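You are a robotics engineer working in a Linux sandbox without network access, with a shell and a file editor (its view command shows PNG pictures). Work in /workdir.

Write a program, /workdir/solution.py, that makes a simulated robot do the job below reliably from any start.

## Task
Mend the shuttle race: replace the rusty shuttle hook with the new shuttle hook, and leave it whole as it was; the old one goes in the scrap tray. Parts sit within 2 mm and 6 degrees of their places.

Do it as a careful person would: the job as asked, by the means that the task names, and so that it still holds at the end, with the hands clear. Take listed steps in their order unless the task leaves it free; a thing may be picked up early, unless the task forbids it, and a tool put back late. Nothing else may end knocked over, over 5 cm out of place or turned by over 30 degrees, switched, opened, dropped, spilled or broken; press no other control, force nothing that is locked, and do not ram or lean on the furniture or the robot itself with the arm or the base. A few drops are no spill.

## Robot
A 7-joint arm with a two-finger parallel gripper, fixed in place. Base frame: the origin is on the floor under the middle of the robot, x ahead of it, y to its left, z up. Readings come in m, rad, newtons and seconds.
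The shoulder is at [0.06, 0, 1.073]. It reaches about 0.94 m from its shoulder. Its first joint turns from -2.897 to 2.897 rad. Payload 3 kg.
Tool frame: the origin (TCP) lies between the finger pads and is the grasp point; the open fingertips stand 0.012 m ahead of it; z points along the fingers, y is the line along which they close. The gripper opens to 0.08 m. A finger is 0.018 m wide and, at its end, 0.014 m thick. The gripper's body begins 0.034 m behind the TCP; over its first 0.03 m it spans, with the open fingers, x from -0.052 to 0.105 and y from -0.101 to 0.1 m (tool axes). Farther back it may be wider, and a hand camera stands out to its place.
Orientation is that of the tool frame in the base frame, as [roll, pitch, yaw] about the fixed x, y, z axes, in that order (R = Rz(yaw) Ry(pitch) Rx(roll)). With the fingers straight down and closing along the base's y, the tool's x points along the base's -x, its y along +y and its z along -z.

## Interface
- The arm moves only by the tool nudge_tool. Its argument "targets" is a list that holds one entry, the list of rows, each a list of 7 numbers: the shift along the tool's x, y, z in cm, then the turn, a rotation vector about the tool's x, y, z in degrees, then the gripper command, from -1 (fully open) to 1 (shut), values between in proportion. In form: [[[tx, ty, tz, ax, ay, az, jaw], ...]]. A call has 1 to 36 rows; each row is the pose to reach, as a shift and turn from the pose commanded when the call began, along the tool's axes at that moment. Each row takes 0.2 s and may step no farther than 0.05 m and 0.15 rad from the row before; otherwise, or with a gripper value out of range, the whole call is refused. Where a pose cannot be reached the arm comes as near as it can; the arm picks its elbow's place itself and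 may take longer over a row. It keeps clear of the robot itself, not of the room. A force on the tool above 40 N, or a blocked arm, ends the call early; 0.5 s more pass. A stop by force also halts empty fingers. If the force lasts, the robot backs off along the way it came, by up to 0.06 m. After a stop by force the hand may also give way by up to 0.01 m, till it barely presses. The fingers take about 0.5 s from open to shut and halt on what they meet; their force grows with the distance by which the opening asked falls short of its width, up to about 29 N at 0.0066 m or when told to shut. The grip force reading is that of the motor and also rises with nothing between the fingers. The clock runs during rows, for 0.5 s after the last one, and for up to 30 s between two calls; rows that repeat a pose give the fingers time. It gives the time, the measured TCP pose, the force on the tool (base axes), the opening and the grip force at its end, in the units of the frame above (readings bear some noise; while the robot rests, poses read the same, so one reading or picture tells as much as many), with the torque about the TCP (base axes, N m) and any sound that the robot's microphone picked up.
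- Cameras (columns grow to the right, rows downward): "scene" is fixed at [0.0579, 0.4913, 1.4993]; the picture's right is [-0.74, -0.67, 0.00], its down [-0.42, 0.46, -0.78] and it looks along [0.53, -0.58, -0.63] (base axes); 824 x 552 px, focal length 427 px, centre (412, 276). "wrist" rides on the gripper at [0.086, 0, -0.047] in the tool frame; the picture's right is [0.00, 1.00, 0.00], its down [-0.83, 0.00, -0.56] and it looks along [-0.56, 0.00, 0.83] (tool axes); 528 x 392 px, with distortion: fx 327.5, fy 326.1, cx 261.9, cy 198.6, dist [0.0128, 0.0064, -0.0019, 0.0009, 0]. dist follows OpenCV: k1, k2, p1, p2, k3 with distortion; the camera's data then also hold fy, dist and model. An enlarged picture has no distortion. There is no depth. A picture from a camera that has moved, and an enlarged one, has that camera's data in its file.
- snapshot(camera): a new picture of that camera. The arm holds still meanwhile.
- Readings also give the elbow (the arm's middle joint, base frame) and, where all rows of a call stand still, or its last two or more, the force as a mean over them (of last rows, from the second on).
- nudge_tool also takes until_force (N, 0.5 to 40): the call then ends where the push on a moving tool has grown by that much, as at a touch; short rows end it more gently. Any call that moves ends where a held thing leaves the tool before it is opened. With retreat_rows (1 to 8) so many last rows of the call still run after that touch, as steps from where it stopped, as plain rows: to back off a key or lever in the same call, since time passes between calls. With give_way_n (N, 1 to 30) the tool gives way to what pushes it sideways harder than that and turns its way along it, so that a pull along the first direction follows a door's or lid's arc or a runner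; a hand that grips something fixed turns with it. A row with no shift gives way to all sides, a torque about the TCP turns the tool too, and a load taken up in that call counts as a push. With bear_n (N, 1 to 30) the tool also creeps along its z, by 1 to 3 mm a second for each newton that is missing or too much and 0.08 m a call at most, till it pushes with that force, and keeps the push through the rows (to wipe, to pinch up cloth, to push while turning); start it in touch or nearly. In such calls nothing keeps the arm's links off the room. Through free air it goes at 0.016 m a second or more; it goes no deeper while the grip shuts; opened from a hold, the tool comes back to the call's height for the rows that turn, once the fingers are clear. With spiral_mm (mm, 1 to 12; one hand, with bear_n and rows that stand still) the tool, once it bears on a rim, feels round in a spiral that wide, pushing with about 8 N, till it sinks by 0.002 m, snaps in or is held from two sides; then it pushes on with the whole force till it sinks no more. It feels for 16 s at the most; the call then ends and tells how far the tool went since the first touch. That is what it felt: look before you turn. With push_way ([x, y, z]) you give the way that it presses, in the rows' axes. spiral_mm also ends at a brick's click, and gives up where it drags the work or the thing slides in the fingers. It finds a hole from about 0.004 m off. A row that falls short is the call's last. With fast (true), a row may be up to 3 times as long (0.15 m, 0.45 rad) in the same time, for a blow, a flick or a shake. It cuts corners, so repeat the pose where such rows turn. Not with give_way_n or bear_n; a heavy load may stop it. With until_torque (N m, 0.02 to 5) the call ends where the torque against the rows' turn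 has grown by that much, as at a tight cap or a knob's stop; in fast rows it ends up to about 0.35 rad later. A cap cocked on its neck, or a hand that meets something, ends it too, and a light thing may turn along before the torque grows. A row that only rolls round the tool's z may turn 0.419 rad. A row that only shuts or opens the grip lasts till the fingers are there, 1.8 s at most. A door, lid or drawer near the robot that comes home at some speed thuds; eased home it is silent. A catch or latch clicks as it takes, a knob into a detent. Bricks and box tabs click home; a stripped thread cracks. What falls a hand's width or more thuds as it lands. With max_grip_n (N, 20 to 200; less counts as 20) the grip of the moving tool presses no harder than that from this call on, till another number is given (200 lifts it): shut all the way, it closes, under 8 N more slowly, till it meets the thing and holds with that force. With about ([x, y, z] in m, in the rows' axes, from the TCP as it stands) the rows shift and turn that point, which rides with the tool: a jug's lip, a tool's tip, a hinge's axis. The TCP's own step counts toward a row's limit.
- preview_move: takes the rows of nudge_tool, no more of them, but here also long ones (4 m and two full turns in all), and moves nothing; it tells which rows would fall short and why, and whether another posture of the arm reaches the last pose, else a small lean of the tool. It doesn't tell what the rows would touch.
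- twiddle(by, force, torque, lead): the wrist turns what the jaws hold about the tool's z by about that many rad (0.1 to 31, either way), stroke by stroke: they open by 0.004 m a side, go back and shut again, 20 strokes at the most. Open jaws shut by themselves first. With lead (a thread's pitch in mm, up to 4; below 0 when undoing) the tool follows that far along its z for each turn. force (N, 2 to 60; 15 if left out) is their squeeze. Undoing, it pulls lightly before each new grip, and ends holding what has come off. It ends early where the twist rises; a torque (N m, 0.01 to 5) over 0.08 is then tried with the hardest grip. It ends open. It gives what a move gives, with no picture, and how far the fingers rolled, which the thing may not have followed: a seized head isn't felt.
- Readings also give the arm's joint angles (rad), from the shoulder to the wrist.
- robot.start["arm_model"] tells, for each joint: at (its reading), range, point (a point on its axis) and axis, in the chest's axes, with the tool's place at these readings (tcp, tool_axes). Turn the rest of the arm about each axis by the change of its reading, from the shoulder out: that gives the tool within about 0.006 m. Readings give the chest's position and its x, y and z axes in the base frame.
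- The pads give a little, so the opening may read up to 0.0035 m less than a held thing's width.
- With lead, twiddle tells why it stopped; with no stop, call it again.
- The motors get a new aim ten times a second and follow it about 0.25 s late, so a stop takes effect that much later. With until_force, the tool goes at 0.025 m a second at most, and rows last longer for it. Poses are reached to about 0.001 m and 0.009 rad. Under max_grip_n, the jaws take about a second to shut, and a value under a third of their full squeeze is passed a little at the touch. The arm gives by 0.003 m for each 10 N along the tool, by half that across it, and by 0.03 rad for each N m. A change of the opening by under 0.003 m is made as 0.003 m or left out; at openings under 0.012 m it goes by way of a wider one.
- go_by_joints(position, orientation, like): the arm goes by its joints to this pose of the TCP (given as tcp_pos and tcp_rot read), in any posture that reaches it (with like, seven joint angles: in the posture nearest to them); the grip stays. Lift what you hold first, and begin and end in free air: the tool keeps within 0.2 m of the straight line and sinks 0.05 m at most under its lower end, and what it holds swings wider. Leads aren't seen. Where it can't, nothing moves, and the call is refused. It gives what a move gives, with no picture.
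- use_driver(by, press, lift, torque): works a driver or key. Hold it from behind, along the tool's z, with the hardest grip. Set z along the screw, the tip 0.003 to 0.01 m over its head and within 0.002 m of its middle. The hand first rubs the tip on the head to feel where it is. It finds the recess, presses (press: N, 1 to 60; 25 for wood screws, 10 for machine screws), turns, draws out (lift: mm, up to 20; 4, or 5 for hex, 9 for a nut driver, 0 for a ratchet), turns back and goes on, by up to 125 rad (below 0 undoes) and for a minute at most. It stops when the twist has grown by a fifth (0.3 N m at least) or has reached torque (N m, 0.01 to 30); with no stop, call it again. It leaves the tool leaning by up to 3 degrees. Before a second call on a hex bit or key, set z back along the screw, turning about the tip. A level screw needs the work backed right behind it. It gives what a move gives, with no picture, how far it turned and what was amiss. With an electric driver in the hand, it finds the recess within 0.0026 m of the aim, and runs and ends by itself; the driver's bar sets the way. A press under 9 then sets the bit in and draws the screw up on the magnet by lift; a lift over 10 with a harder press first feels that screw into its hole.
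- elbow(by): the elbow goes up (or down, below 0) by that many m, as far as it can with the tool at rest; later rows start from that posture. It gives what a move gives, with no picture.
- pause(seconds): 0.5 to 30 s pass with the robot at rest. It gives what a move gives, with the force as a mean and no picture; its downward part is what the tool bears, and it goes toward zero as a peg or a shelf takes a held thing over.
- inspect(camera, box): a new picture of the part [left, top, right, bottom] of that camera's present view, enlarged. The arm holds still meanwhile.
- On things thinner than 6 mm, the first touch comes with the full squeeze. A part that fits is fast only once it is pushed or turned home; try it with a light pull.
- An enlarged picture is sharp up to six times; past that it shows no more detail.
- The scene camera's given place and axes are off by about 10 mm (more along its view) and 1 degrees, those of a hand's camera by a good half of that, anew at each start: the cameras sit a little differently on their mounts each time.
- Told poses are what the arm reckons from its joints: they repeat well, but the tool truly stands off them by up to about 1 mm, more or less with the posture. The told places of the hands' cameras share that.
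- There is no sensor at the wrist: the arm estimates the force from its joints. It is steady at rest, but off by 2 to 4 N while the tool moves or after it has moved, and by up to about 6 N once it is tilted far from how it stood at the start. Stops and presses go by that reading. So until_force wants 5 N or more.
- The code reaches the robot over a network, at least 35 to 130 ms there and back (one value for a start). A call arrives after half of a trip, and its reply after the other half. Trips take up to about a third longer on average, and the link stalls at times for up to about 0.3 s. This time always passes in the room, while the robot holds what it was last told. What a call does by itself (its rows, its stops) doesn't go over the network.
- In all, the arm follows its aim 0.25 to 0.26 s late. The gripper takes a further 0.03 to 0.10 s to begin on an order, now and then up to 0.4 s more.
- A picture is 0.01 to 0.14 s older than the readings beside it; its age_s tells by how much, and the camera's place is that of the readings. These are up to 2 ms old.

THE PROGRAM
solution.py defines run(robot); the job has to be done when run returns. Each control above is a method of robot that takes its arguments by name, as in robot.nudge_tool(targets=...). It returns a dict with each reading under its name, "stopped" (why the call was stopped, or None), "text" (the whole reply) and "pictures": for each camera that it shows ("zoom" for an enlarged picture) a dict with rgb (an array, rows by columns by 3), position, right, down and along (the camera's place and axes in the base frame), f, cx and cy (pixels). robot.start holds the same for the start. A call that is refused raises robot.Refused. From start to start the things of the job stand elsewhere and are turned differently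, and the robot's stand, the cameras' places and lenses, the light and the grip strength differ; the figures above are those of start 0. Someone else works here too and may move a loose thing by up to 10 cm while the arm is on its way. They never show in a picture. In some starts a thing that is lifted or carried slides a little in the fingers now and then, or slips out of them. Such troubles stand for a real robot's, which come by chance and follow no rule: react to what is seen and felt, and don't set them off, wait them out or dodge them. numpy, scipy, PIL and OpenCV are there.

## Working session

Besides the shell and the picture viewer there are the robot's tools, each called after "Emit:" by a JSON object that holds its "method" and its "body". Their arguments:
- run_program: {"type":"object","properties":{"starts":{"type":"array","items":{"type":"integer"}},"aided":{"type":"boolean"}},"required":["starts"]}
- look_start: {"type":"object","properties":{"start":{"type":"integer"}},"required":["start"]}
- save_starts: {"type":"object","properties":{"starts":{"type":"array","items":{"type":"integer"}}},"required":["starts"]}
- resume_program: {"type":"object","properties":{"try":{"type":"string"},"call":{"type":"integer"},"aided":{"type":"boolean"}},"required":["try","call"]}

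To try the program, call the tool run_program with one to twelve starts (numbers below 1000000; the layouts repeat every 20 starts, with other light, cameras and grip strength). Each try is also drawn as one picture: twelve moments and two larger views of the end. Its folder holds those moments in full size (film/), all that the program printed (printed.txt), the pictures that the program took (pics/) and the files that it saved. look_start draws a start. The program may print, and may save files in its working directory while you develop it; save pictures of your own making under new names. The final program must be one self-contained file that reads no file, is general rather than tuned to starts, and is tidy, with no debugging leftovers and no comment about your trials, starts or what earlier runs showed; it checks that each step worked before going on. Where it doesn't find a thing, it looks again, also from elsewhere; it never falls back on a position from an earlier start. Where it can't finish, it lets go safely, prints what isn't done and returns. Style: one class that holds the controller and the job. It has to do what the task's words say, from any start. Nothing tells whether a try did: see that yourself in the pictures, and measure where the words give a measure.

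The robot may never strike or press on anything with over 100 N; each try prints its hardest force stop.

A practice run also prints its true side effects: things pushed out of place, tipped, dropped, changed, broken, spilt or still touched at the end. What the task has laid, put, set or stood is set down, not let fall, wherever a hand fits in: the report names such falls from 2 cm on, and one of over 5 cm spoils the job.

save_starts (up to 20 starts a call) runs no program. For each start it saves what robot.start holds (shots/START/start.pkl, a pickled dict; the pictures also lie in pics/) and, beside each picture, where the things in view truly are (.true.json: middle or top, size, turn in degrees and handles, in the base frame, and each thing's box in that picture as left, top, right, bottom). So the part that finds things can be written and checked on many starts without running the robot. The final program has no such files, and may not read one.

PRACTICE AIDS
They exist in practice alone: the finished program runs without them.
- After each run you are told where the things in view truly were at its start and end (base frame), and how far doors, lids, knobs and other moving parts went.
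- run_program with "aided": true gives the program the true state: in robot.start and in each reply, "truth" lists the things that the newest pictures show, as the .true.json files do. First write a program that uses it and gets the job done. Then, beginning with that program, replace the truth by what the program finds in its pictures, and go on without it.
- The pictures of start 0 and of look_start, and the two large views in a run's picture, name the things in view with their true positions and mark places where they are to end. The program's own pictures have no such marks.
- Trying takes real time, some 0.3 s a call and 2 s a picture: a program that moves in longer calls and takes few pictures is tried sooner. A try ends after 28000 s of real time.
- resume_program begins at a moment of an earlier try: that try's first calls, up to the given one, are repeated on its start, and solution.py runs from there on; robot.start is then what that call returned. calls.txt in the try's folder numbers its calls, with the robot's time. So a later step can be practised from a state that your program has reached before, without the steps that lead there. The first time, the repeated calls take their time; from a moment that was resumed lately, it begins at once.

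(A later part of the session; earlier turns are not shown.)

```bash
cd /workdir && cat src/e_arm.py src/f_find.py
```

```text
    # Arm

    def read(self, reply):
        self.tool = np.eye(4)
        self.tool[:3, :3] = Rotation.from_euler('xyz', reply['tcp_rot']).as_matrix()
        self.tool[:3, 3] = 1000 * np.asarray(reply['tcp_pos']) + self.bias
        self.opening = 1000 * reply['gripper_width']
        self.force, self.elbow = np.asarray(reply['force']), 1000 * np.asarray(reply['elbow'])
        heard = str(reply.get('heard'))
        if 'snap' in heard or 'pop' in heard:
            self.snapped = heard.rfind('snap') > heard.rfind('pop')

    def nudge(self, changes, **limits):
        """Run rows, each a pose in the tool's present axes. Tells whether they ran to their end."""
        rows = [[*(change[:3, 3] / 10).tolist(),
                 *Rotation.from_matrix(change[:3, :3]).as_rotvec(degrees=True).tolist(), self.jaw]
                for change in changes]
        reply = self.robot.nudge_tool(targets=[rows], **limits)
        self.read(reply)
        if self.held and self.opening < PARTS[self.held].width / 2:
            name, self.held = self.held, None
            self.at[name] = self.tool @ self.grip
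            raise RuntimeError(f'the {name} slipped out of the fingers')
        return not reply['stopped']

    def fingers(self, opening, **limits):
        self.jaw = 1 - opening / 40
        if abs(self.opening - opening) > 2:
            self.nudge([np.eye(4)] * 2, **limits)

    @staticmethod
    def bearing(pose):
        return np.degrees(np.arctan2(pose[1, 3] - SHOULDER[1], pose[0, 3] - SHOULDER[0]))

    def stance(self, pose):
        """A tool pose as place, heading and lean; the heading is counted within the last joint's range."""
        lean = np.array([pose[1, 2], -pose[0, 2]])
        lean *= tilt_of(pose) / (norm(lean) + 1e-12)
        heading, bearing = yaw_of(moved(pose, [0, 0, 0, *-lean, 0])), self.bearing(pose)
        return np.array([*pose[:3, 3], bearing + 45 + (heading - bearing - 45) % 360, *lean])

    @staticmethod
    def pose_of(stance):
        return moved(level(*stance[:4]) @ FINGERS_DOWN, [0, 0, 0, *stance[4:], 0])

    def path(self, start, goal, step):
        a, b = self.stance(start), self.stance(goal)
        count = int(max(norm((b - a)[:3]) / step, norm((b - a)[3:]) / 6)) + 1
        return [self.pose_of(a + (b - a) * (k + 1) / count) for k in range(count)]

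    def move(self, goal, step=25.0, feel=False):
        """A straight move; with feel it ends at the first touch. Tells whether it went all the way."""
        path = self.path(self.tool, goal, step)
        limits = {'until_force': 6.0} if feel else {}
        return all(self.nudge([inv(self.tool) @ pose for pose in path[k:k + 24]], **limits)
                   for k in range(0, len(path), 24))

    def rise(self, height, step, **limits):
        """Go straight up, or down, from the pose last commanded."""
        count = int(abs(height) / step) + 1
        return self.nudge([level(*self.tool[2, :3] * height * (k + 1) / count) for k in range(count)], **limits)

    def lower(self, depth, step=1.5):
        """Go straight down till something is touched. Tells whether the whole depth was free."""
        return self.rise(-depth, step, until_force=6.0)

    @staticmethod
    def at_height(pose, z):
        return level(0, 0, z - pose[2, 3]) @ pose

    def over(self, pose):
        """The pose above a grasp from which it is looked at, and at which the hand travels."""
        return self.at_height(pose, max(pose[2, 3] + 45, self.table + 85))

    def travel(self, goal):
        """Rise, cross and come down to a goal; the hand turns over the mat's middle where that leaves more room."""
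        clear = self.table + CARRY_HEIGHT + (self.tool[2, 3] - (self.tool @ self.grip)[2, 3] if self.held else 12)
        start, end = self.stance(self.tool), self.stance(goal)
        if norm((end - start)[:2]) < 4 and norm((end - start)[3:]) < 8:
            routes = [[end]]
        else:
            low = max(clear, min(start[2], end[2]))
            leave, arrive = start.copy(), end.copy()
            leave[2], arrive[2] = max(start[2], low), max(end[2], low)
            routes = [[leave, arrive, end]]
            for share in (0.3, 0.6, 1.0):
                for near in (leave, arrive):
                    hub = near[:2] + share * (self.mat[:2, 3] - near[:2])
                    routes.append([leave, [*hub, *leave[2:]], [*hub, *arrive[2:]], arrive, end])
        plans = []
        for route in routes:
            stops = [self.tool] + [self.pose_of(np.array(stance)) for stance in route]
            legs = [(b, min(self.clearance(pose, self.tall, self.opening) for pose in self.path(a, b, 15)))
                    for a, b in zip(stops, stops[1:]) if not np.allclose(a, b, atol=1e-3)]
            plans.append((sum(max(0, 15 - room) ** 2 + 4 for _, room in legs), legs))
        for stop, room in min(plans, key=lambda plan: plan[0])[1]:
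            if not self.move(stop, 20 if self.held else 30, feel=room < 12):
                raise RuntimeError('the hand met something on its way')
        if norm((goal - self.tool)[:3, 3]) > 20:
            raise RuntimeError('the arm fell short of its goal')

    def behind_mast(self):
        forearm, mast = self.tool[:2, 3] - self.elbow[:2], MAST - self.elbow[:2]
        return self.tool[0, 3] < SHOULDER[0] and np.linalg.det([forearm, mast]) < 80 * norm(forearm)

    def pass_mast(self):
        """Bring the arm from behind the robot's camera mast to its front: away from it, over its top and down."""
        for bearing, reach, height, lean, joints in OVER_MAST:
            hand = moved(level(reach, 0, height, 180) @ FINGERS_DOWN, [0, 0, 0, 0, -lean, 0])
            pose = level(*SHOULDER, bearing) @ hand
            try:
                self.read(self.robot.go_by_joints(
                    position=(pose[:3, 3] / 1000).tolist(), like=list(joints),
                    orientation=Rotation.from_matrix(pose[:3, :3]).as_euler('xyz').tolist()))
            except self.robot.Refused:
                continue
        if self.behind_mast() or tilt_of(self.tool) > 5:
            raise RuntimeError('the arm did not get past the mast')

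    def look(self, pose=None, half=50.0):
        """A picture from the hand, enlarged to half mm round a pose. It also tells the readings' bias."""
        size = np.array([528, 392])
        box = np.array([0, 0, *size])
        if pose is not None:
            lens = self.robot.start['pictures']['wrist']
            x, y, z = self.to_camera(self, pose)[:3, 3]
            z = max(z, 30.0)
            extent = np.minimum(size * half * lens['f'] / z / size[1], size / 2)
            centre = np.clip([lens['cx'] + lens['f'] * x / z, lens['cy'] + lens['f'] * y / z], extent, size - extent)
            box = np.rint([*centre - extent, *centre + extent])
        reply = self.robot.inspect(camera='wrist', box=[int(side) for side in box])
        view = self.view_of(reply['pictures']['zoom'], self.opening)
        self.bias += 0.2 * (view.tool - self.tool)[:3, 3]
        self.tool = view.tool
        return view

    # Room and reach

    def reach_margin(self, pose):
        """How far a tool pose lies within the reach of the arm and the range of its last joint."""
        wrist = pose[:3, 3] - 210.4 * pose[:3, 2] - SHOULDER
        along = wrist @ pose[:3, 2]
        stretch = np.hypot(along, norm(wrist - along * pose[:3, 2]) - 88)
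        heading = self.stance(pose)[3] - self.bearing(pose)
        return min(719.4 - stretch, heading - 66, 384 - tilt_of(pose) * 0.7 - heading)

    def clearance(self, pose, points, *openings, cap=15.0):
        """The least distance from the hand, at a pose and its openings, to the points; below 0 where they meet."""
        points = carried(inv(pose), points)
        points = points[(abs(points[:, :2]) < 105 + cap).all(1) & (points[:, 2] < 12 + cap)]
        if not len(points):
            return cap
        boxes = np.vstack([HAND_BOXES, *map(self.finger_boxes, openings)])
        outside = np.maximum(boxes[:, None, 0] - points, points - boxes[:, None, 1])
        return min(cap, (norm(np.maximum(outside, 0), axis=-1) + np.minimum(outside.max(-1), 0)).min())

    def obstacles(self, name, on_race=False):
        """Points on all that stands about, but for the named part and, for work on the race, what is seated."""
        plate = np.array([(x, y, PLATE_TOP) for x in np.linspace(-55, 55, 12) for y in np.linspace(-42.5, 42.5, 10)])
        points = [self.tall] + [carried(self.at['block'], piece) for piece in (plate, POSTS, BLOCK[::3])]
        if not on_race:
            points.append(carried(self.at['block'], arc(25.5, 41, pitch=5)))
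        for other, pose in self.at.items():
            if other not in (name, 'block') and not (on_race and other in self.seated):
                points.append(carried(pose, THINGS[other].outline[::2]))
        return np.vstack(points)

    def seat(self, name):
        return self.at['block'] @ level(0, 0, PARTS[name].seat)

    def fitness(self, pose, name, points):
        """How well the hand fits at a pose: 0 with room all round, below -10 where it touches or can't reach."""
        return (self.clearance(pose, points, PARTS[name].width, PARTS[name].gape, cap=10) - 10
                + 5 * min(self.reach_margin(pose) - 3, self.reach_margin(self.over(pose)) - 1, 0))

    def fits_race(self, name, grip):
        """Whether a part that is held so can be set into the race, and let go of there."""
        tool, part = self.seat(name) @ inv(grip), PARTS[name]
        return (tilt_of(tool) < 5 and self.fitness(tool, name, self.obstacles(name, True)) > -20
                and self.clearance(tool, carried(self.at['block'], POSTS), part.width, part.gape) > 1.5)

    def plan_grasp(self, name, place):
        """The tool pose that best takes a part and, if it is bound for the race, also sets it in."""
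        part, pose = PARTS[name], self.at[name]
        here, there = self.obstacles(name, self.above_race(name)), self.obstacles(name, True)
        options = []
        for turn in part.turns:
            grip = level(0, 0, part.grip, turn - 90) @ FINGERS_DOWN
            fit = self.fitness(pose @ grip, name, here)
            merit = fit - abs(self.stance(pose @ grip)[3] - self.stance(self.tool)[3]) / 150
            if place == 'race' or name in self.seated:
                merit += max(self.fitness(self.seat(name) @ grip, name, there), -12) / 1.5 - abs(turn) / 50
                merit -= 0 if self.fits_race(name, inv(grip)) else 5
            options.append((merit, fit, pose @ grip))
        if max(self.reach_margin(option[2]) for option in options) < 2:
            return self.plan_stretch(name, here)
        return max(options, key=lambda option: option[0])[2]

    def plan_stretch(self, name, points):
        """A grasp with the fingers leaning outward, for a part beyond the upright hand's reach."""
        part, pose = PARTS[name], self.at[name]
        points = points[norm(points[:, :2] - pose[:2, 3], axis=1) < 190]
        bearing, options = self.bearing(pose), []
        for lean in range(6, 47, 2):
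            for side in range(-40, 11, 5):
                for short in (0, 3, 6):
                    tool = level(*pose[:3, 3], bearing + side) @ level(-short, 0, part.grip + lean / 14)
                    tool = tool @ moved(FINGERS_DOWN, [0, 0, 0, 0, -lean, 0])
                    if self.reach_margin(tool) > 2:
                        room = self.clearance(tool, points, part.gape, cap=6)
                        options.append((room - lean / 8 - short / 3 - abs(side) / 20, tool))
        if not options:
            raise RuntimeError(f'the {name} lies out of reach')
        return max(options, key=lambda option: option[0])[1]

    def plan_parking(self, name, free):
        """A pose on free mat for the held part, near the race and turned much as it will be set in."""
        part, points = PARTS[name], self.obstacles(name)
        middle = len(free) // 2

        def cells(places):
            column, row = np.clip(np.rint(carried(inv(self.mat), places)[..., :2] / 2).astype(int) + middle,
                                  0, 2 * middle).T
            return row.T, column.T

        for other, pose in self.at.items():
            if other != name:
                shape = np.column_stack(cells(carried(pose, THINGS[other].outline))[::-1])
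                cv2.fillConvexPoly(free, cv2.convexHull(shape.astype('i4')), 0)
        room = 2 * cv2.distanceTransform(free, cv2.DIST_L2, 5)
        rows, columns = np.nonzero(room[::4, ::4] > 14)
        spots = carried(self.mat, np.column_stack([8 * columns - 2 * middle, 8 * rows - 2 * middle, 0 * rows]))
        spots[:, 2] = self.table
        cost = norm(spots[:, :2] - self.at['block'][:2, 3], axis=1) / 40
        cost += np.maximum(norm(spots - SHOULDER, axis=1) - 830, 0) / 5
        if 'new hook' not in (name, *self.seated):
            cost += np.maximum(120 - norm(spots - self.at['new hook'][:3, 3], axis=1), 0) / 15
        options = []
        for turn in range(-180, 180, 15):
            turned = level(0, 0, 0, yaw_of(self.at['block']) + turn)
            margin = room[cells(spots[:, None] + carried(turned, part.outline[::3]))].min(1)
            merit = np.minimum(margin, 16) - 16 - cost - abs(turn) / 25
            options += [(merit[k], level(*spots[k]) @ turned) for k in np.nonzero(margin > 5)[0]]
        best, choice = -np.inf, None
        for merit, pose in sorted(options, key=lambda option: -option[0]):
            if merit <= best:
                break
            fit = self.fitness(pose @ inv(self.grip), name, points)
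            if fit > -9 and merit + fit > best:
                best, choice = merit + fit, pose
        if choice is None:
            raise RuntimeError(f'there is no room on the mat for the {name}')
        return choice

    # Finding things

    def colour_fits(self, view, name, pose):
        """Whether a thing at this pose has its colour: a blue ring, a red tray, a brown or a bright hook."""
        patch = {'race ring': arc(23, 10), 'tray': TRAY, 'new hook': arc(8, 2.8), 'rusty hook': arc(8, 2.8)}.get(name)
        if patch is None:
            return True
        pixels = self.pixels(view, self.to_camera(view, pose), patch[self.unhidden(view, pose, patch)])
        if not len(pixels):
            return True
        red, green, blue = np.median(self.sample(view, pixels[None])[0], axis=0) + 5
        rusty = red > 1.25 * green
        return {'race ring': blue > 1.25 * red, 'tray': red > 1.4 * green, 'new hook': not rusty}.get(name, rusty)

    def with_foot(self, view, name, pose):
        """A part's outline together with the stretch of its lower edge that faces the camera."""
        foot = PARTS[name].foot
        eye = (inv(self.to_camera(view, pose))[:3, 3] - foot[:, :3])[:, :2]
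        facing = (eye * foot[:, :2]).sum(1) > 0.4 * norm(eye, axis=1) * norm(foot[:, :2], axis=1)
        return np.vstack([PARTS[name].outline, foot[facing]])

    def spot(self, view, name, about, radius, swing=180):
        """The best level pose of a thing within radius and swing of about, and its share of matched edge."""
        thing = THINGS[name]
        outline = thing.outline
        if name == 'block' and 'race ring' not in self.seated:
            outline = np.vstack([BLOCK, CUP])
        loose = name in PARTS and about[2, 3] < self.table + PLATE_TOP + 2
        step = 170 / norm(outline[:, :2], axis=1).max() * (0.5 if radius < 40 else 1)
        yaws = [0] if thing.round else step * np.arange(-int(swing / step), int(swing / step) + 1)
        reaches = (1.5, 0.8, 0.5, 0.3, 0.3) if radius < 40 else (3, 2, 1, 0.5)
        spread = [3, 3, 0.2, 0.05, 0.05, 0.01 if thing.round else 5]

        def fit(start):
            pose, match = self.refine(view, self.with_foot(view, name, start) if loose else outline, start,
                                      spread, reaches, self.screens())
            return pose, match * self.colour_fits(view, name, pose)

        return self.best_fit(fit, [about, *self.scan(view, thing.outline, about, radius, yaws)])

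    def screens(self):
        """The box, in tool axes, that the held part hides."""
        if not self.held:
            return []
        part = PARTS[self.held]
        points = carried(self.grip, np.vstack([part.outline, part.foot]))
        return [(points.min(0), points.max(0))]

    def set_block(self, pose):
        for name in self.seated:
            self.at[name] = pose @ inv(self.at['block']) @ self.at[name]
        self.at['block'] = pose

    def upright(self, pose, height):
        return level(*pose[:2, 3], self.table + height, yaw_of(pose))

    def measure_block(self, view):
        pose, match = self.spot(view, 'block', self.upright(self.at['block'], 0), 20, 15)
        if match < 0.45:
            raise RuntimeError('the race block is not where it was')
        self.set_block(pose)

    def above_race(self, name):
        offset = (inv(self.at['block']) @ self.at[name])[:3, 3]
        return norm(offset[:2]) < 15 and offset[2] > PLATE_TOP

    def place_of(self, name):
        """Where a part was last seen to rest: 'race', 'tray' or 'mat', else None."""
        pose = self.at[name]
        offset = inv(self.at['block'] @ level(0, 0, PARTS[name].seat)) @ pose
        square = PARTS[name].round or abs(yaw_of(offset)) < 3.5
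        if norm(offset[:2, 3]) < 1.5 and abs(offset[2, 3]) < 1.9 and tilt_of(offset) < 2.5 and square:
            return 'race'
        if (abs((inv(self.at['tray']) @ pose)[:3, 3]) < (32, 27, 12)).all():
            return 'tray'
        return 'mat' if abs(pose[2, 3] - self.table) < 2.5 and tilt_of(pose) < 4 else None

    def measure(self, name):
        """Look at a part from where the hand is and bring its pose up to date."""
        on_race = self.above_race(name)
        view = self.look(self.at['block'] @ level(0, 0, 38) if on_race else self.at[name], 42 if on_race else 45)
        if on_race:
            self.measure_block(view)
        pose, match = self.spot(view, name, self.at[name], 20)
        if match < 0.5:
            raise RuntimeError(f'the {name} is not where it was')
        self.at[name] = pose

    def measure_hold(self, view, lifted=True):
        """Bring the held part's pose in the hand up to date; it may have ridden up, slid down or tipped."""
        part = PARTS[self.held]
        outline = self.with_foot(view, self.held, view.tool @ self.grip) if lifted else part.outline
        turn = 0.01 if part.round else 2

        def fit(slide, tip, spread):
            start = view.tool @ moved(np.eye(4), [0, 0, slide, 0, tip, 0]) @ self.grip
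            pose, match = self.refine(view, outline, start, spread, axes=view.tool)
            return pose, match - 0.01 * abs(slide) - 0.003 * abs(tip)

        pose, match = max((fit(slide, 0, [0.3, 0.4, 0.6, 0.03, 0.7 if lifted else 0.1, turn])
                           for slide in (0, -1, 1, -2, 2)), key=lambda result: result[1])
        if lifted and match < 0.55:
            pose, match = max([(pose, match + 0.05)] + [
                fit(slide, tip, [0.7, 0.5, 1.5, 0.3, 4, 2 * turn])
                for slide in (-2, 0, 2, 4, 6) for tip in (-12, -5, 0, 5, 12)], key=lambda result: result[1])
        if match < 0.35:
            raise RuntimeError(f'the {self.held} has shifted in the fingers')
        self.grip = inv(view.tool) @ pose

    # Getting to know the bench

    def mat_in(self, picture):
        """The middle of the green mat in a picture from any camera, or None."""
        axis = np.arange(-1000, 1000, 4.0)
        grid = np.stack([*np.meshgrid(axis, axis), np.full((len(axis), len(axis)), self.table)], -1)
        view = self.view_of(picture)
        to_camera = inv(view.tool @ MOUNT)
        pixels = self.pixels(view, to_camera, grid)
        green = self.is_green(self.sample(view, pixels)) & self.inside(view, pixels) & (norm(grid - SHOULDER, axis=-1) > 350)
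        green = cv2.morphologyEx(green.astype('u1'), cv2.MORPH_OPEN, np.ones((4, 4), 'u1'))
        count, labels, stats, _ = cv2.connectedComponentsWithStats(green)
        if count < 2 or stats[1:, 4].max() * 16 < 15000:
            return None
        return cv2.minAreaRect(grid[labels == 1 + stats[1:, 4].argmax()][:, :2].astype('f4'))[0]

    def overlook(self, middle, ahead, aside=0.0):
        """A tool pose high on the near side of a point, with the camera looking outward over it."""
        above = level(*middle, self.table + 312, self.bearing(level(*middle, 0)))
        ahead = min(ahead, 730 - norm(np.subtract(middle, SHOULDER[:2])))
        return above @ level(ahead, aside, 0, 180) @ FINGERS_DOWN

    def find_mat(self):
        """Find the mat in the scene picture, or else by sweeping the hand's camera round."""
        if not self.move(self.at_height(self.tool, max(self.tool[2, 3], self.table + 312))):
            raise RuntimeError('the hand met something on its way')
        middle, bearing = self.mat_in(self.robot.start['pictures']['scene']), self.bearing(self.tool)
        for turn in (0, 35, 70, 105, -35, -70):
            if middle is None:
                self.move(self.overlook(SHOULDER[:2] + polar(650, bearing + turn, 0)[:2], -200))
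                middle = (self.mat_in(self.robot.snapshot(camera='scene')['pictures']['scene'])
                          or self.mat_in(self.robot.inspect(camera='wrist', box=[0, 0, 528, 392])['pictures']['zoom']))
        if middle is None:
            raise RuntimeError('the mat was not found')
        self.mat = level(*middle, self.table)

    def overview(self):
        """A wide view of the mat, each time from another place."""
        self.travel(self.overlook(self.mat[:2, 3], *next(self.viewpoints)))
        return self.look()

    def find_fingers(self):
        """Place the camera on the hand by the look of the finger pads; gives the view that was used."""
        self.fingers(13)
        view = self.look(self.tool @ level(9, 0, 3), 26)
        outline, options = self.pad_outline(view.opening), []
        dark, bright = (mirrored(line((view.opening / 2 + y, 5, 0), (view.opening / 2 + y, 8, 0))) for y in (6, 11.5))
        for depth in range(-15, 16, 5):
            for pose in self.scan(view, outline, view.tool @ PAD_FACE @ level(0, 0, depth), 30, [0], 2):
                start = self.to_camera(view, pose)
                shift, (match,) = self.align(lambda d: [(view, moved(start, [*d, 0, 0, 0]), outline)],
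                                             [5, 5, 5], (1.5, 1, 0.6, 0.4, 0.3))
                face = moved(start, [*shift, 0, 0, 0])
                pad, steel = (self.sample(view, self.pixels(view, face, strip)[None]).mean(-1) for strip in (dark, bright))
                options.append((match * (steel > 1.5 * (pad + 5)).all(), face))
        match, face = max(options, key=lambda option: option[0])
        if match < 0.25:
            raise RuntimeError('the finger pads were not made out')
        self.lens = face @ inv(PAD_FACE)
        self.fingers(80)
        return view

    def calibrate(self, pad_views, race_views, reaches):
        """Fit the camera's mount and focal length, and the block's pose, to views of the pads and the whole race.

        Each view of the race starts from its own best fit; the shifts between the views are then fitted away.
        """
        lens, block = self.lens, self.at['block']
        race = np.vstack([BLOCK] + [PARTS[name].outline + [0, 0, PARTS[name].seat, 0, 0, 0]
                                    for name in ('race ring', 'bobbin case')])
        shown = [race[self.unhidden(view, block, race)] for view in race_views]
        shifts = []
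        for view in race_views:
            own, _ = self.best_fit(lambda start: self.refine(view, race, start, [3, 3, 1, 0.02, 0.02, 0.02]),
                                   [self.spot(view, 'block', block, 10, 0)[0]])
            shifts += list((own - block)[:3, 3])

        def changed(d):
            return (np.diag([1 + d[6] / 100, 1 + d[6] / 100, 1, 1]) @ moved(np.eye(4), d[:6]) @ lens,
                    moved(block, [*d[7:10], 0, 0, d[10]]))

        def sights(d):
            new_lens, new_block = changed(d)
            return ([(view, new_lens @ PAD_FACE, self.pad_outline(view.opening + d[11] * (view.opening < 70)))
                     for view in pad_views]
                    + [(view, new_lens @ inv(view.tool) @ level(*shift) @ new_block, outline)
                       for view, outline, shift in zip(race_views, shown, d[12:].reshape(-1, 3))])

        spread = [3, 3, 3, 1, 1, 1, 0.1, 5, 5, 5, 2, 0.3] + [0.2] * len(shifts)
        change, matches = self.align(sights, spread, reaches, np.array([0] * 12 + shifts))
        if min(matches[len(pad_views):]) < 0.4 or abs(change[12:]).max() > 1.5:
            raise RuntimeError('the views of the race do not agree')
        self.lens, block = changed(change)
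        self.set_block(block)
        self.table = block[2, 3]

    def find_race(self, view):
        """Find the whole race: the ring gives its place and the horn of the case its turn."""
        options = []
        for rise in (0, -15, 15):
            ring, ring_match = self.spot(view, 'race ring', self.upright(self.mat, 34 + rise), 220)
            case, _ = self.spot(view, 'bobbin case', ring @ level(0, 0, 4), 10)
            block, match = self.spot(view, 'block', case @ level(0, 0, -38), 10, 8)
            options.append(((match + ring_match) / 2 - abs(rise) / 300, block))
        match, block = max(options, key=lambda option: option[0])
        if match < 0.4:
            raise RuntimeError('the race was not found')
        self.at = {'block': block, **{name: block @ level(0, 0, PARTS[name].seat) for name in self.seated}}

    def map_mat(self, views):
        """Chart the mat, and the tall things round it."""
        green, self.mat = 0, self.upright(self.mat, 0)
        for view in views:
            image, shown, _ = self.flat(view, self.mat, 260, 2)
            green = green | (self.is_green(image) & shown)
        green = cv2.morphologyEx(green.astype('u1'), cv2.MORPH_OPEN, np.ones((5, 5), 'u1'))
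        _, labels, stats, _ = cv2.connectedComponentsWithStats(green)
        sizes = stats[:, 4] * (np.arange(len(stats)) > 0)
        outline = cv2.convexHull(np.argwhere((sizes > sizes.max() / 5)[labels])[:, ::-1].astype('i4'))
        self.free = cv2.fillConvexPoly(np.zeros_like(green), outline, 1)
        tall = self.tall_things(views, self.table)
        cells = (carried(inv(self.mat), tall)[:, :2] + 260) / 2
        self.tall = tall[[cv2.pointPolygonTest(outline, cell.tolist(), False) < 0 for cell in cells]]

    def over_support(self, pose):
        return any((abs((inv(self.at[name]) @ pose)[:2, 3]) < THINGS[name].outline[:, :2].max(0)).all()
                   for name in ('tray', 'block'))

    def search(self, view, name):
        """The best pose in a wide view for a thing on the mat, in the tray or on the block, and its match."""
        yaw = yaw_of(self.at.get(name, self.mat))
        options = [self.spot(view, name, level(*self.mat[:2, 3], self.table, yaw), 240,
                             {'block': 85, 'tray': 90}.get(name, 180))]
        if name in PARTS:
            options = [] if self.over_support(options[0][0]) else options
            for support, height, radius in (('tray', TRAY_FLOOR, 40), ('block', PLATE_TOP, 55),
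                                            ('block', PARTS[name].seat, 10), ('block', PARTS[name].rim, 15)):
                options.append(self.spot(view, name, level(*self.at[support][:2, 3], self.table + height, yaw), radius))
        return max(options, key=lambda fit: fit[1])

    def find_loose(self, views, name):
        """Search the views for a thing, and add views from elsewhere till it is found."""
        fits = []
        while len(fits) < 2 or max(match for _, match in fits) < (0.5 if name == 'block' else 0.62):
            if len(fits) == len(VIEWPOINTS):
                raise RuntimeError(f'the {name} was not found')
            if len(fits) == len(views):
                views.append(self.overview())
            fits.append(self.search(views[len(fits)], name))
        pose, _ = max(fits, key=lambda fit: fit[1])
        if name == 'block':
            self.set_block(pose)
        else:
            self.at[name] = pose

    def survey(self):
        """Find the bench and the things on it, and calibrate the hand's camera."""
        self.lens, self.table = inv(MOUNT), BENCH_HEIGHT
        if self.behind_mast() or tilt_of(self.tool) > 5:
            self.pass_mast()
        self.find_mat()
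        self.travel(self.overlook(self.mat[:2, 3], *VIEWPOINTS[0]))
        narrow = self.find_fingers()
        views = [self.overview() for _ in range(5)]
        self.find_race(views[0])
        self.calibrate([narrow, views[0]], views[:4], (3, 2, 1.5, 1, 0.6, 0.4, 0.3))
        self.map_mat(views)
        for name in ('tray', 'new hook'):
            self.find_loose(views, name)
        above = self.over(self.plan_grasp('bobbin case', 'mat'))
        inward = np.array(polar(1, self.bearing(above) + 180, 0))
        close = []
        for shift in (90 * inward + [0, 0, 110], 45 * inward, 22 * above[:3, 0] - [0, 0, 22], np.zeros(3)):
            self.travel(level(*shift) @ above)
            close.append(self.look(self.at['block'] @ level(0, 0, 38), 48))
        self.measure_block(close[-1])
        self.calibrate([narrow, views[0]], close, (0.6, 0.4, 0.3, 0.3))
```

```bash
cd /workdir && cat src/g_job.py
```

```text
    # The job

    def approach(self, name, place):
        """Stand over a part as it will be gripped and measure it; gives the grasp."""
        self.travel(self.over(self.plan_grasp(name, place)))
        for _ in range(2):
            self.measure(name)
            grasp = self.plan_grasp(name, place)
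            change = self.stance(self.over(grasp)) - self.stance(self.tool)
            if self.place_of(name) == place or max(norm(change[:3]), norm(change[3:])) < 12:
                break
            self.travel(self.over(grasp))
        return grasp

    def pick(self, name, grasp):
        part = PARTS[name]
        self.fingers(part.gape)
        if not self.move(level(0, 0, 16) @ grasp, 15) or not self.move(grasp, 4, feel=True):
            if self.tool[2, 3] > grasp[2, 3] + 2.5:
                raise RuntimeError(f'the fingers met something over the {name}')
        self.fingers(0, max_grip_n=20)
        if abs(self.opening - part.width) > 2.5:
            self.fingers(part.gape)
            raise RuntimeError(f'the fingers missed the {name}')
        view = self.look(self.at[name] @ level(0, 0, 8), 32)
        self.held, self.grip, self.snapped = name, inv(self.tool) @ self.at[name], False
        self.grip[1, 3] = 0
        self.measure_hold(view, lifted=False)
        if not self.pull_free():
            self.let_go()
            raise RuntimeError(f'the {name} does not come off')
        if name in self.seated:
            self.seated.remove(name)
        if not self.rise(max(self.table + CARRY_HEIGHT - (self.tool @ self.grip)[2, 3], 2), 6):
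            raise RuntimeError(f'the {name} did not lift off')

    def pull_free(self):
        """Lift the held part a little, and put it back if the block comes with it. Tells whether it is free."""
        unloaded = self.force[2]
        for _ in range(3):
            self.rise(8.5, 1.5, max_grip_n=200)
            if unloaded - self.force[2] < 9:
                return True
            self.rise(-8.5, 3)
        return False

    def hover(self, pose):
        """Carry the held part over a pose and look at both."""
        self.travel(self.at_height(pose, self.table + CARRY_HEIGHT) @ inv(self.grip))
        middle = (pose[:3, 3] + (self.tool @ self.grip)[:3, 3] + [0, 0, 10]) / 2
        view = self.look(level(*middle), 25 + 0.6 * (self.table + CARRY_HEIGHT - pose[2, 3]))
        self.measure_hold(view)
        return view

    def let_go(self):
        name, self.held = self.held, None
        self.at[name] = self.tool @ self.grip
        self.fingers(PARTS[name].gape)
        self.move(self.over(self.tool), 10)

    def set_down(self, pose):
        """Lower the held part to a pose on a flat support and let go of it there."""
        name, goal = self.held, pose @ inv(self.grip)
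        free = self.move(level(0, 0, 22) @ goal, 15) and self.move(level(0, 0, 4) @ goal, 4, feel=True)
        if free:
            self.lower(self.tool[2, 3] - goal[2, 3] + 0.5)
        if self.tool[2, 3] > goal[2, 3] + 3:
            raise RuntimeError(f'the {name} met something on its way down')
        self.let_go()
        self.at[name] = self.upright(self.at[name], pose[2, 3] - self.table)

    def park(self):
        """Set the held part down on the mat, at a spot that is seen to be bare."""
        name, free = self.held, self.free.copy()
        for _ in range(6):
            pose = self.plan_parking(name, free.copy())
            view = self.hover(pose)
            area = np.vstack([PARTS[name].outline * [share, share, 0, 1, 1, 1] for share in (0.4, 0.8, 1.1)])
            area = area[self.unhidden(view, pose, area, self.screens())]
            pixels = self.pixels(view, self.to_camera(view, pose), area)
            if not len(area) or self.is_green(self.sample(view, pixels[None])).mean() > 0.95:
                return self.set_down(pose)
            cell = np.rint((inv(self.mat) @ pose)[:2, 3] / 2).astype(int) + len(free) // 2
            cv2.circle(free, cell.tolist(), 10, 0, -1)
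        raise RuntimeError(f'no bare spot was found for the {name}')

    def scrap(self):
        """Set the held part down in the middle of the scrap tray."""
        name = self.held
        for _ in range(3):
            middle, yaw = self.at['tray'][:2, 3], yaw_of(self.tool @ self.grip)
            points = self.obstacles(name)
            poses = {turn: level(*middle, self.table + TRAY_FLOOR, yaw + turn) for turn in range(-180, 180, 10)}
            pose = poses[max(poses, key=lambda turn: self.fitness(poses[turn] @ inv(self.grip), name, points)
                             - abs(turn) / 40)]
            self.hover(pose)
            self.at['tray'], match = self.spot(self.look(), 'tray', self.at['tray'], 25, 15)
            if match < 0.4:
                raise RuntimeError('the scrap tray is not where it was')
            if norm(self.at['tray'][:2, 3] - middle) < 6:
                return self.set_down(pose)
        raise RuntimeError('the scrap tray does not stay put')

    def line_up(self, pose):
        """Bring the held part to a pose as exactly as the arm allows."""
        self.move(pose @ inv(self.grip), 5, feel=True)
        for _ in range(3):
            self.measure_hold(self.look(pose @ level(0, 0, 8), 32))
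            error = (pose - self.tool @ self.grip)[:3, 3] * [1, 1, 0]
            if norm(error) < 0.45:
                return
            self.nudge([level(*0.7 * error @ self.tool[:3, :3])])

    def off_seat(self):
        """How far the held part is from its seat, in the block's axes."""
        return (inv(self.seat(self.held)) @ self.tool @ self.grip)[:3, 3]

    def insert(self):
        """Set the held part into the race; after a miss it is measured anew and aimed a little to one side."""
        name, part = self.held, PARTS[self.held]
        for ahead in (0, 0, 0.7, -0.7):
            self.measure_block(self.hover(self.seat(name)))
            if not self.fits_race(name, self.grip):
                break
            mouth = self.at['block'] @ level(0, 0, part.rim + 3)
            if name == 'bobbin case':
                mouth[:2, 3] = self.at['bobbin'][:2, 3]
            self.line_up(level(*ahead * self.tool[:3, 0]) @ mouth)
            self.lower(self.off_seat()[2] + 1)
            if self.off_seat()[2] > 2.5 and part.press:
                self.nudge([np.eye(4)] * 2, bear_n=9, spiral_mm=3)
            if self.off_seat()[2] < 2.5:
                return self.settle()
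            if not self.pull_free():
                self.let_go()
                raise RuntimeError(f'the {name} has jammed')
        self.park()

    def settle(self):
        """Let go of a part that has gone in; the case first draws the bobbin to the middle."""
        name = self.held
        if name == 'bobbin case' and norm(self.off_seat()[:2]) > 0.8 and not self.snapped:
            self.rise(2.5, 1.5)
            self.line_up(level(0, 0, 3.5) @ self.seat(name))
            self.lower(4.5)
        self.let_go()
        self.at[name] = self.seat(name)
        self.seated.append(name)

    def press_home(self, name):
        """Push a snap fit home with both fingertips. Tells whether the part now holds as it should."""
        if not PARTS[name].press:
            return True
        opening, top = PARTS[name].press
        for _ in range(2):
            if not self.snapped:
                self.fingers(opening)
                self.move(level(*self.at[name][:3, 3] + [0, 0, top + 17], yaw_of(self.tool)) @ FINGERS_DOWN, 10)
                self.lower(5)
                self.nudge([np.eye(4)] * 8, bear_n=30, give_way_n=3)
                self.rise(30, 6)
        return self.snapped

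    def recover(self, name):
        """After a setback: get clear, set down what is held, and look over the whole mat again."""
        if self.held:
            self.park()
        self.move(self.over(self.tool), 10)
        self.fingers(80)
        views = []
        for thing in ('block', 'tray'):
            self.find_loose(views, thing)
        if name not in self.seated:
            self.find_loose(views, name)

    def bring(self, name, place):
        """Bring a part to its place, and see that it lies there."""
        trouble = None
        for _ in range(10):
            try:
                if trouble:
                    self.recover(name)
                    trouble = None
                grasp = self.approach(name, place)
                if self.place_of(name) == place and (place != 'race' or self.press_home(name)):
                    return
                self.pick(name, grasp)
                if place == 'tray':
                    self.scrap()
                elif place == 'race' and self.fits_race(name, self.grip):
                    self.insert()
                else:
                    self.park()
            except RuntimeError as setback:
                trouble = setback
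                print(f'Setback: {setback}.')
        raise RuntimeError(trouble or f'the {name} does not come to rest in its place')

    def withdraw(self):
        """Set down whatever is still held and take the hand away."""
        if self.held:
            try:
                self.park()
            except RuntimeError:
                if self.held:
                    self.lower(min(self.tool[2, 3] - self.table, 140), 4)
                    self.let_go()
        if self.mat is not None:
            self.move(self.at_height(self.tool, max(self.tool[2, 3], self.table + 100)), 10)
            self.travel(self.overlook(self.mat[:2, 3], -135))

    def prepare(self):
        for _ in range(3):
            try:
                return self.survey()
            except RuntimeError as setback:
                print(f'Setback: {setback}.')
        raise RuntimeError('the bench was not made out')

    def mend(self):
        left = list(STEPS)
        try:
            self.prepare()
            while left:
                self.bring(*left[0])
                left.pop(0)
            print('The new hook is in, the race is whole again and the rusty hook lies in the scrap tray.')
        except (RuntimeError, self.robot.Refused) as trouble:
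            print(f'Stopped: {trouble}. Not done:', ', '.join(f'{name} to the {place}' for name, place in left))
        try:
            self.withdraw()
        except (RuntimeError, self.robot.Refused) as trouble:
            print(f'The hand could not withdraw: {trouble}.')


def run(robot):
    ShuttleRace(robot).mend()
```

```bash
cd /workdir && ls; ls dev; cat dev/tail.py; cat dev/show.py; cat dev/res.py; cat dev/sum.py; cat dev/vt.py
```

```text
dev
pics
runs
shots
solution.py
src
start0
a.png
b.png
c1.py
c2.py
cal17.pkl
cal17b.pkl
e1.py
e10.py
e11.py
e12.py
e13.py
e2.py
e3.py
e4.py
e5.py
e6.py
e7.py
e8.py
e9.py
ed.py
ex.py
g1.py
g2.py
g3.py
g4.py
g5.py
g6.py
g7.py
g8.py
g9.py
geo.py
lib0.py
m1.py
m2.py
m3.py
m4.py
m5.py
mk.sh
mont.py
ov.py
ov0.jpg
ov1.jpg
ov2.jpg
ov3.jpg
ov4.jpg
par3.pkl
par7.pkl
res.py
show.py
sum.py
t1.py
t10.py
t11.py
t12.py
t13.py
t14.py
t15.py
t16.py
t17.py
t2.py
t20.py
t3.py
t4.py
t5.py
t6.py
t7.py
t8.py
t9.py
tail.py
vt.py


import pickle, traceback, time as _time
np.set_printoptions(precision=2, suppress=True, linewidth=200)
def _xyz(T): return '[%.1f %.1f %.1f y%.1f t%.1f]' % (*T[:3, 3], yaw_of(T), tilt_of(T))
TRUE = {'new hook': 'new shuttle hook', 'rusty hook': 'rusty shuttle hook', 'block': 'race block', 'tray': 'scrap tray', 'bobbin': 'green bobbin'}
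class Spy:
    def __init__(s, robot):
        s.r = robot; s.start = robot.start; s.Refused = robot.Refused; s.n = 0; s.truth = {}; s.last = robot.start; s.f = open('log.txt', 'w'); s.t = 0
    def log(s, *a): print('%3d %5.1f' % (s.n, s.t), *a, file=s.f, flush=True)
    def __getattr__(s, k):
        fn = getattr(s.r, k)
        def call(**kw):
            s.n += 1; r = fn(**kw); s.last = r; s.t = r.get('time', s.t)
            t = r.get('truth')
            if t:
                if isinstance(t, dict): t = t.get('things') or sum([(v['things'] if isinstance(v, dict) else v) for v in t.values()], [])
                s.truth = {x['name']: x for x in t}
            if k == 'nudge_tool':
                rows = kw['targets'][0]
                s.log('   nudge', len(rows), np.array(rows[-1]) * [10, 10, 10, 1, 1, 1, 1], 'feel' if 'until_force' in kw else 'SPIRAL' if 'spiral_mm' in kw else '', '->', 1000 * np.array(r['tcp_pos']), 'F', r['force'], 'w', round(1000 * r['gripper_width'], 1), (r['stopped'] or '')[:70], r.get('heard') or '')
            return r
        return call
class Dev(ShuttleRace):
    def __init__(s, robot):
        s.meta = []; ShuttleRace.__init__(s, robot); s.log = robot.log
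    def look(s, pose=None, half=50.0):
        v = ShuttleRace.look(s, pose, half); v.n = s.robot.n; v.truth = s.robot.truth
        v.rec = dict(n=v.n, opening=v.opening, truth=v.truth, lens=s.lens, table=s.table, held=s.held, grip=s.grip, at=dict(s.at), seated=list(s.seated), fits=[]); s.meta.append(v.rec)
        s.log('  look', _xyz(s.tool)); return v
    def true(s, v, name):
        t = v.truth.get(TRUE.get(name, name))
        if not t: return ''
        c = 1000 * np.array(t['centre']); T = level(c[0], c[1], 1000 * t['foot_top_z'][0], t['yaw']) @ level(0, -4.2 if 'hook' in name else -12.3 if 'case' in name else 0, 0)
        return 'TRUE ' + _xyz(T)[:-5] + 't%s]' % t['tilt']
    def spot(s, v, name, about, radius, swing=180):
        p, m = ShuttleRace.spot(s, v, name, about, radius, swing); v.rec['fits'].append((name, p, m))
        rel = 'rel ' + _xyz(inv(s.at['block']) @ p) if 'block' in s.at and norm((p - s.at['block'])[:2, 3]) < 20 else ''
        s.log(' spot', v.n, name, radius, _xyz(p), 'm %.2f' % m, rel, s.true(v, name)); return p, m
    def refine(s, *a, **k):
        r = ShuttleRace.refine(s, *a, **k); s.recent = getattr(s, 'recent', [])[-40:] + [r]; return r
    def measure_hold(s, v, lifted=True):
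        g = s.grip; s.recent = []
        try: ShuttleRace.measure_hold(s, v, lifted)
        finally:
            m = max([r[1] for r in s.recent] or [0]); wide = len(s.recent) > 5; v.rec['fits'].append((s.held, v.tool @ s.grip, m))
            s.log(' hold', v.n, 'WIDE %.2f' % max(r[1] for r in s.recent[:5]) if wide else '', s.held, 'grip', s.grip[:3, 3], 'change', (s.grip - g)[:3, 3], Rotation.from_matrix(s.grip[:3, :3] @ g[:3, :3].T).as_rotvec(degrees=True), 'm %.2f' % m, _xyz(v.tool @ s.grip), s.true(v, s.held))
    def calibrate(s, a, b, c):
        ShuttleRace.calibrate(s, a, b, c); k = norm(s.lens[0, :3]); c = inv(np.diag([1 / k, 1 / k, 1, 1]) @ s.lens)
        s.log(' CAL', (c - MOUNT)[:3, 3], Rotation.from_matrix(MOUNT[:3, :3].T @ c[:3, :3]).as_rotvec(degrees=True), 'f %.2f' % (100 * k - 100), _xyz(s.at['block']), s.true(b[-1], 'block'))
    def lower(s, depth, step=1.5):
        r = ShuttleRace.lower(s, depth, step)
        if s.held: s.log(' lower', s.held, r, 'rel', _xyz(inv(s.seat(s.held)) @ s.tool @ s.grip))
        return r
    def pick(s, name, grasp):
        s.log('PICK', name, _xyz(grasp), 'turn %.0f' % wrap(yaw_of(grasp) - yaw_of(s.at[name]) + 90), 'room %.1f reach %.1f' % (s.clearance(grasp, s.obstacles(name, s.above_race(name)), PARTS[name].gape), s.reach_margin(grasp)))
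        return ShuttleRace.pick(s, name, grasp)
    def set_down(s, pose):
        t = pose @ inv(s.grip); s.log('SET', s.held, _xyz(pose), 'room %.1f reach %.1f' % (s.clearance(t, s.obstacles(s.held), PARTS[s.held].gape), s.reach_margin(t)))
        return ShuttleRace.set_down(s, pose)
    def recover(s, name):
        s.log('RECOVER', name); return ShuttleRace.recover(s, name)
    def bring(s, name, place):
        s.log('BRING', name, place); ShuttleRace.bring(s, name, place)
        pickle.dump({k: getattr(s, k) for k in ('lens', 'table', 'at', 'seated', 'mat', 'free', 'tall', 'bias')}, open('state%d.pkl' % s.robot.n, 'wb'))
_print = print
def run(robot):
    spy = Spy(robot); s = Dev(spy); t0 = _time.time()
    def say(*a, **k):
        if 'file' in k: return _print(*a, **k)
        spy.log('PRINT', *a); _print(*a)
    globals()['print'] = say
    try: s.mend()
    except Exception: spy.log(traceback.format_exc()); _print(traceback.format_exc()[-600:])
    pickle.dump(dict(meta=s.meta, mat=s.mat, free=s.free, tall=s.tall, lens=s.lens, table=s.table), open('meta.pkl', 'wb'))
    _print('calls', spy.n, 'pics', len(s.meta), 'robot s', round(spy.t), 'real s', round(_time.time() - t0))
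import sys,json; sys.path.insert(0,'/workdir/dev')
from vt import *
def views(run):
    run=sorted(glob.glob(W+'runs/'+run))[0]
    d=pickle.load(open(run+'/meta.pkl','rb')); fs=sorted(glob.glob(run+'/pics/*_zoom.json')); out={}
    for r,f in zip(d['meta'],fs[-len(d['meta']):]):
        out[r['n']]=(r,f)
    return d,out
def get(out,n):
    r,f=out[n]; p=json.load(open(f)); p['rgb']=np.array(Image.open(f[:-4]+'png').convert('RGB'))
    v=ShuttleRace.view_of(p,r['opening']); v.rgb=p['rgb']; v.truth=r['truth']; v.rec=r; v.n=n
    s=new(); s.lens=r['lens']; s.table=r['table']; s.held=r['held']; s.grip=r['grip']; s.at=dict(r['at']); s.seated=list(r['seated']); s.tool=v.tool; s.opening=r['opening']
    return s,v
if __name__=='__main__':
    d,out=views(sys.argv[1]); ims=[]
    for a in sys.argv[2:]:
        raw=a.endswith('r'); s,v=get(out,int(a.rstrip('r')))
        ims.append(draw(s,v,[] if raw else [(p,THINGS[n].outline) for n,p,m in v.rec['fits'] if m>0.05],1.0,a+' '+' '.join('%.2f'%m for n,p,m in v.rec['fits'][:4])))
    grid(ims,2 if len(ims)>1 else 1)


def resumed(robot, state):
    spy = Spy(robot); s = Dev.__new__(Dev); s.meta = []; s.log = spy.log
    ShuttleRace.__init__(s, spy)
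    for k, v in pickle.load(open('/workdir/runs/' + state, 'rb')).items(): setattr(s, k, v)
    spy.start = dict(robot.start); spy.start['pictures'] = {'wrist': dict(f=327.5, cx=261.9, cy=198.6)}
    s.jaw = 1 - s.opening / 40
    def say(*a, **k):
        if 'file' in k: return _print(*a, **k)
        spy.log('PRINT', *a); _print(*a)
    globals()['print'] = say
    return s
import sys,glob,re
for run in sorted(sum([glob.glob('/workdir/runs/'+a) for a in sys.argv[1:]],[])):
    out=[]; 
    for l in open(run+'/log.txt'):
        n=l.split()[0]
        if 'BRING' in l: out.append('\n  '+n+' '+l.split('BRING')[1].strip().replace('bobbin case','case').replace('race ring','ring')+':')
        elif 'PICK' in l: out.append('P'+re.search(r'turn (-?\d+)',l).group(1))
        elif ' SET ' in l: out.append('S')
        elif 'WIDE' in l: out.append('W%s(%s)'%(n,re.search(r'change \[(.*?)\]',l).group(1).replace('  ',' ').strip()))
        elif ' lower ' in l:
            v=[float(x) for x in re.search(r'rel \[(\S+) (\S+) (\S+)',l).groups()]
            if abs(v[0])+abs(v[1])<15: out.append('L(%.1f,%.1f,%.1f)'%tuple(v))
        elif 'PRINT' in l and 'new hook is in' not in l: out.append('!'+n+l.split('PRINT')[1].strip().replace('Setback:',''))
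        elif 'nudge' in l:
            for w in ('SPIRAL','pop','snap','thud','click','held thing','above 40','blocked'):
                if w in l: out.append(w+('' if w in('pop','snap') else '@'+n))
    print(run.split('/')[-1],' '.join(out))
import pickle,glob,sys,os,time
W='/workdir/'
def source(parts=None):
    return ''.join(open(f).read() for f in sorted(glob.glob(W+'src/*.py')))
exec(source())
from PIL import Image
np.set_printoptions(precision=2,suppress=True,linewidth=170)
def load(f):
    d=pickle.load(open(sorted(glob.glob(W+'runs/'+f))[0],'rb')); v=ShuttleRace.view_of(d['pic'],d['w']*1000); v.truth=d['truth']; v.rgb=d['pic']['rgb']; v.name=f; return v
def new():
    s=ShuttleRace.__new__(ShuttleRace); s.lens=inv(MOUNT); return s
def tpose(v,n,z=None):
    t=v.truth[n]; c=np.array(t['centre'])*1000; T=level(c[0],c[1],t['foot_top_z'][0]*1000 if z is None else z,t['yaw'])
    return T@level(0,-4.2 if 'hook' in n else -12.3 if 'case' in n else 0,0)
def draw(s,v,items,k=1.0,text=''):
    im=cv2.resize(v.rgb,None,fx=k,fy=k,interpolation=cv2.INTER_CUBIC)
    for pose,o in items:
        sh=s.unhidden(v,pose,o)
        for (u,w),b in zip(s.pixels(v,s.to_camera(v,pose),o),sh):
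            cv2.circle(im,(int(((u+.5)*k-.5)*16),int(((w+.5)*k-.5)*16)),12,(255,0,0) if b else (255,255,0),-1,cv2.LINE_AA,4)
    cv2.putText(im,text,(4,14),0,0.45,(255,255,0),1); return im
def grid(ims,cols,f='dev/a.png',w=None):
    H=max(i.shape[0] for i in ims); Wd=max(i.shape[1] for i in ims); out=[]
    for i in ims:
        c=np.zeros((H,Wd,3),np.uint8); c[:i.shape[0],:i.shape[1]]=i; out.append(c)
    while len(out)%cols: out.append(np.zeros_like(out[0]))
    im=Image.fromarray(np.vstack([np.hstack(out[i:i+cols]) for i in range(0,len(out),cols)]))
    if w: im=im.resize((w,im.height*w//im.width),Image.LANCZOS)
    im.save(W+f)
def xyz(T): return np.array([*T[:3,3],yaw_of(T)])
```

```bash
cd /workdir && ls -d */ | head -50; find . -maxdepth 2 -name '039*'
```

```text
dev/
pics/
runs/
shots/
src/
start0/
./runs/039_start145
./runs/039_start41
./runs/039_start45
./runs/039_start68
./runs/039_start59
./runs/039_start62
./runs/039_start95
./runs/039_start60
./runs/039_start18
./runs/039_start75
./runs/039_start99
./runs/039_start81
```

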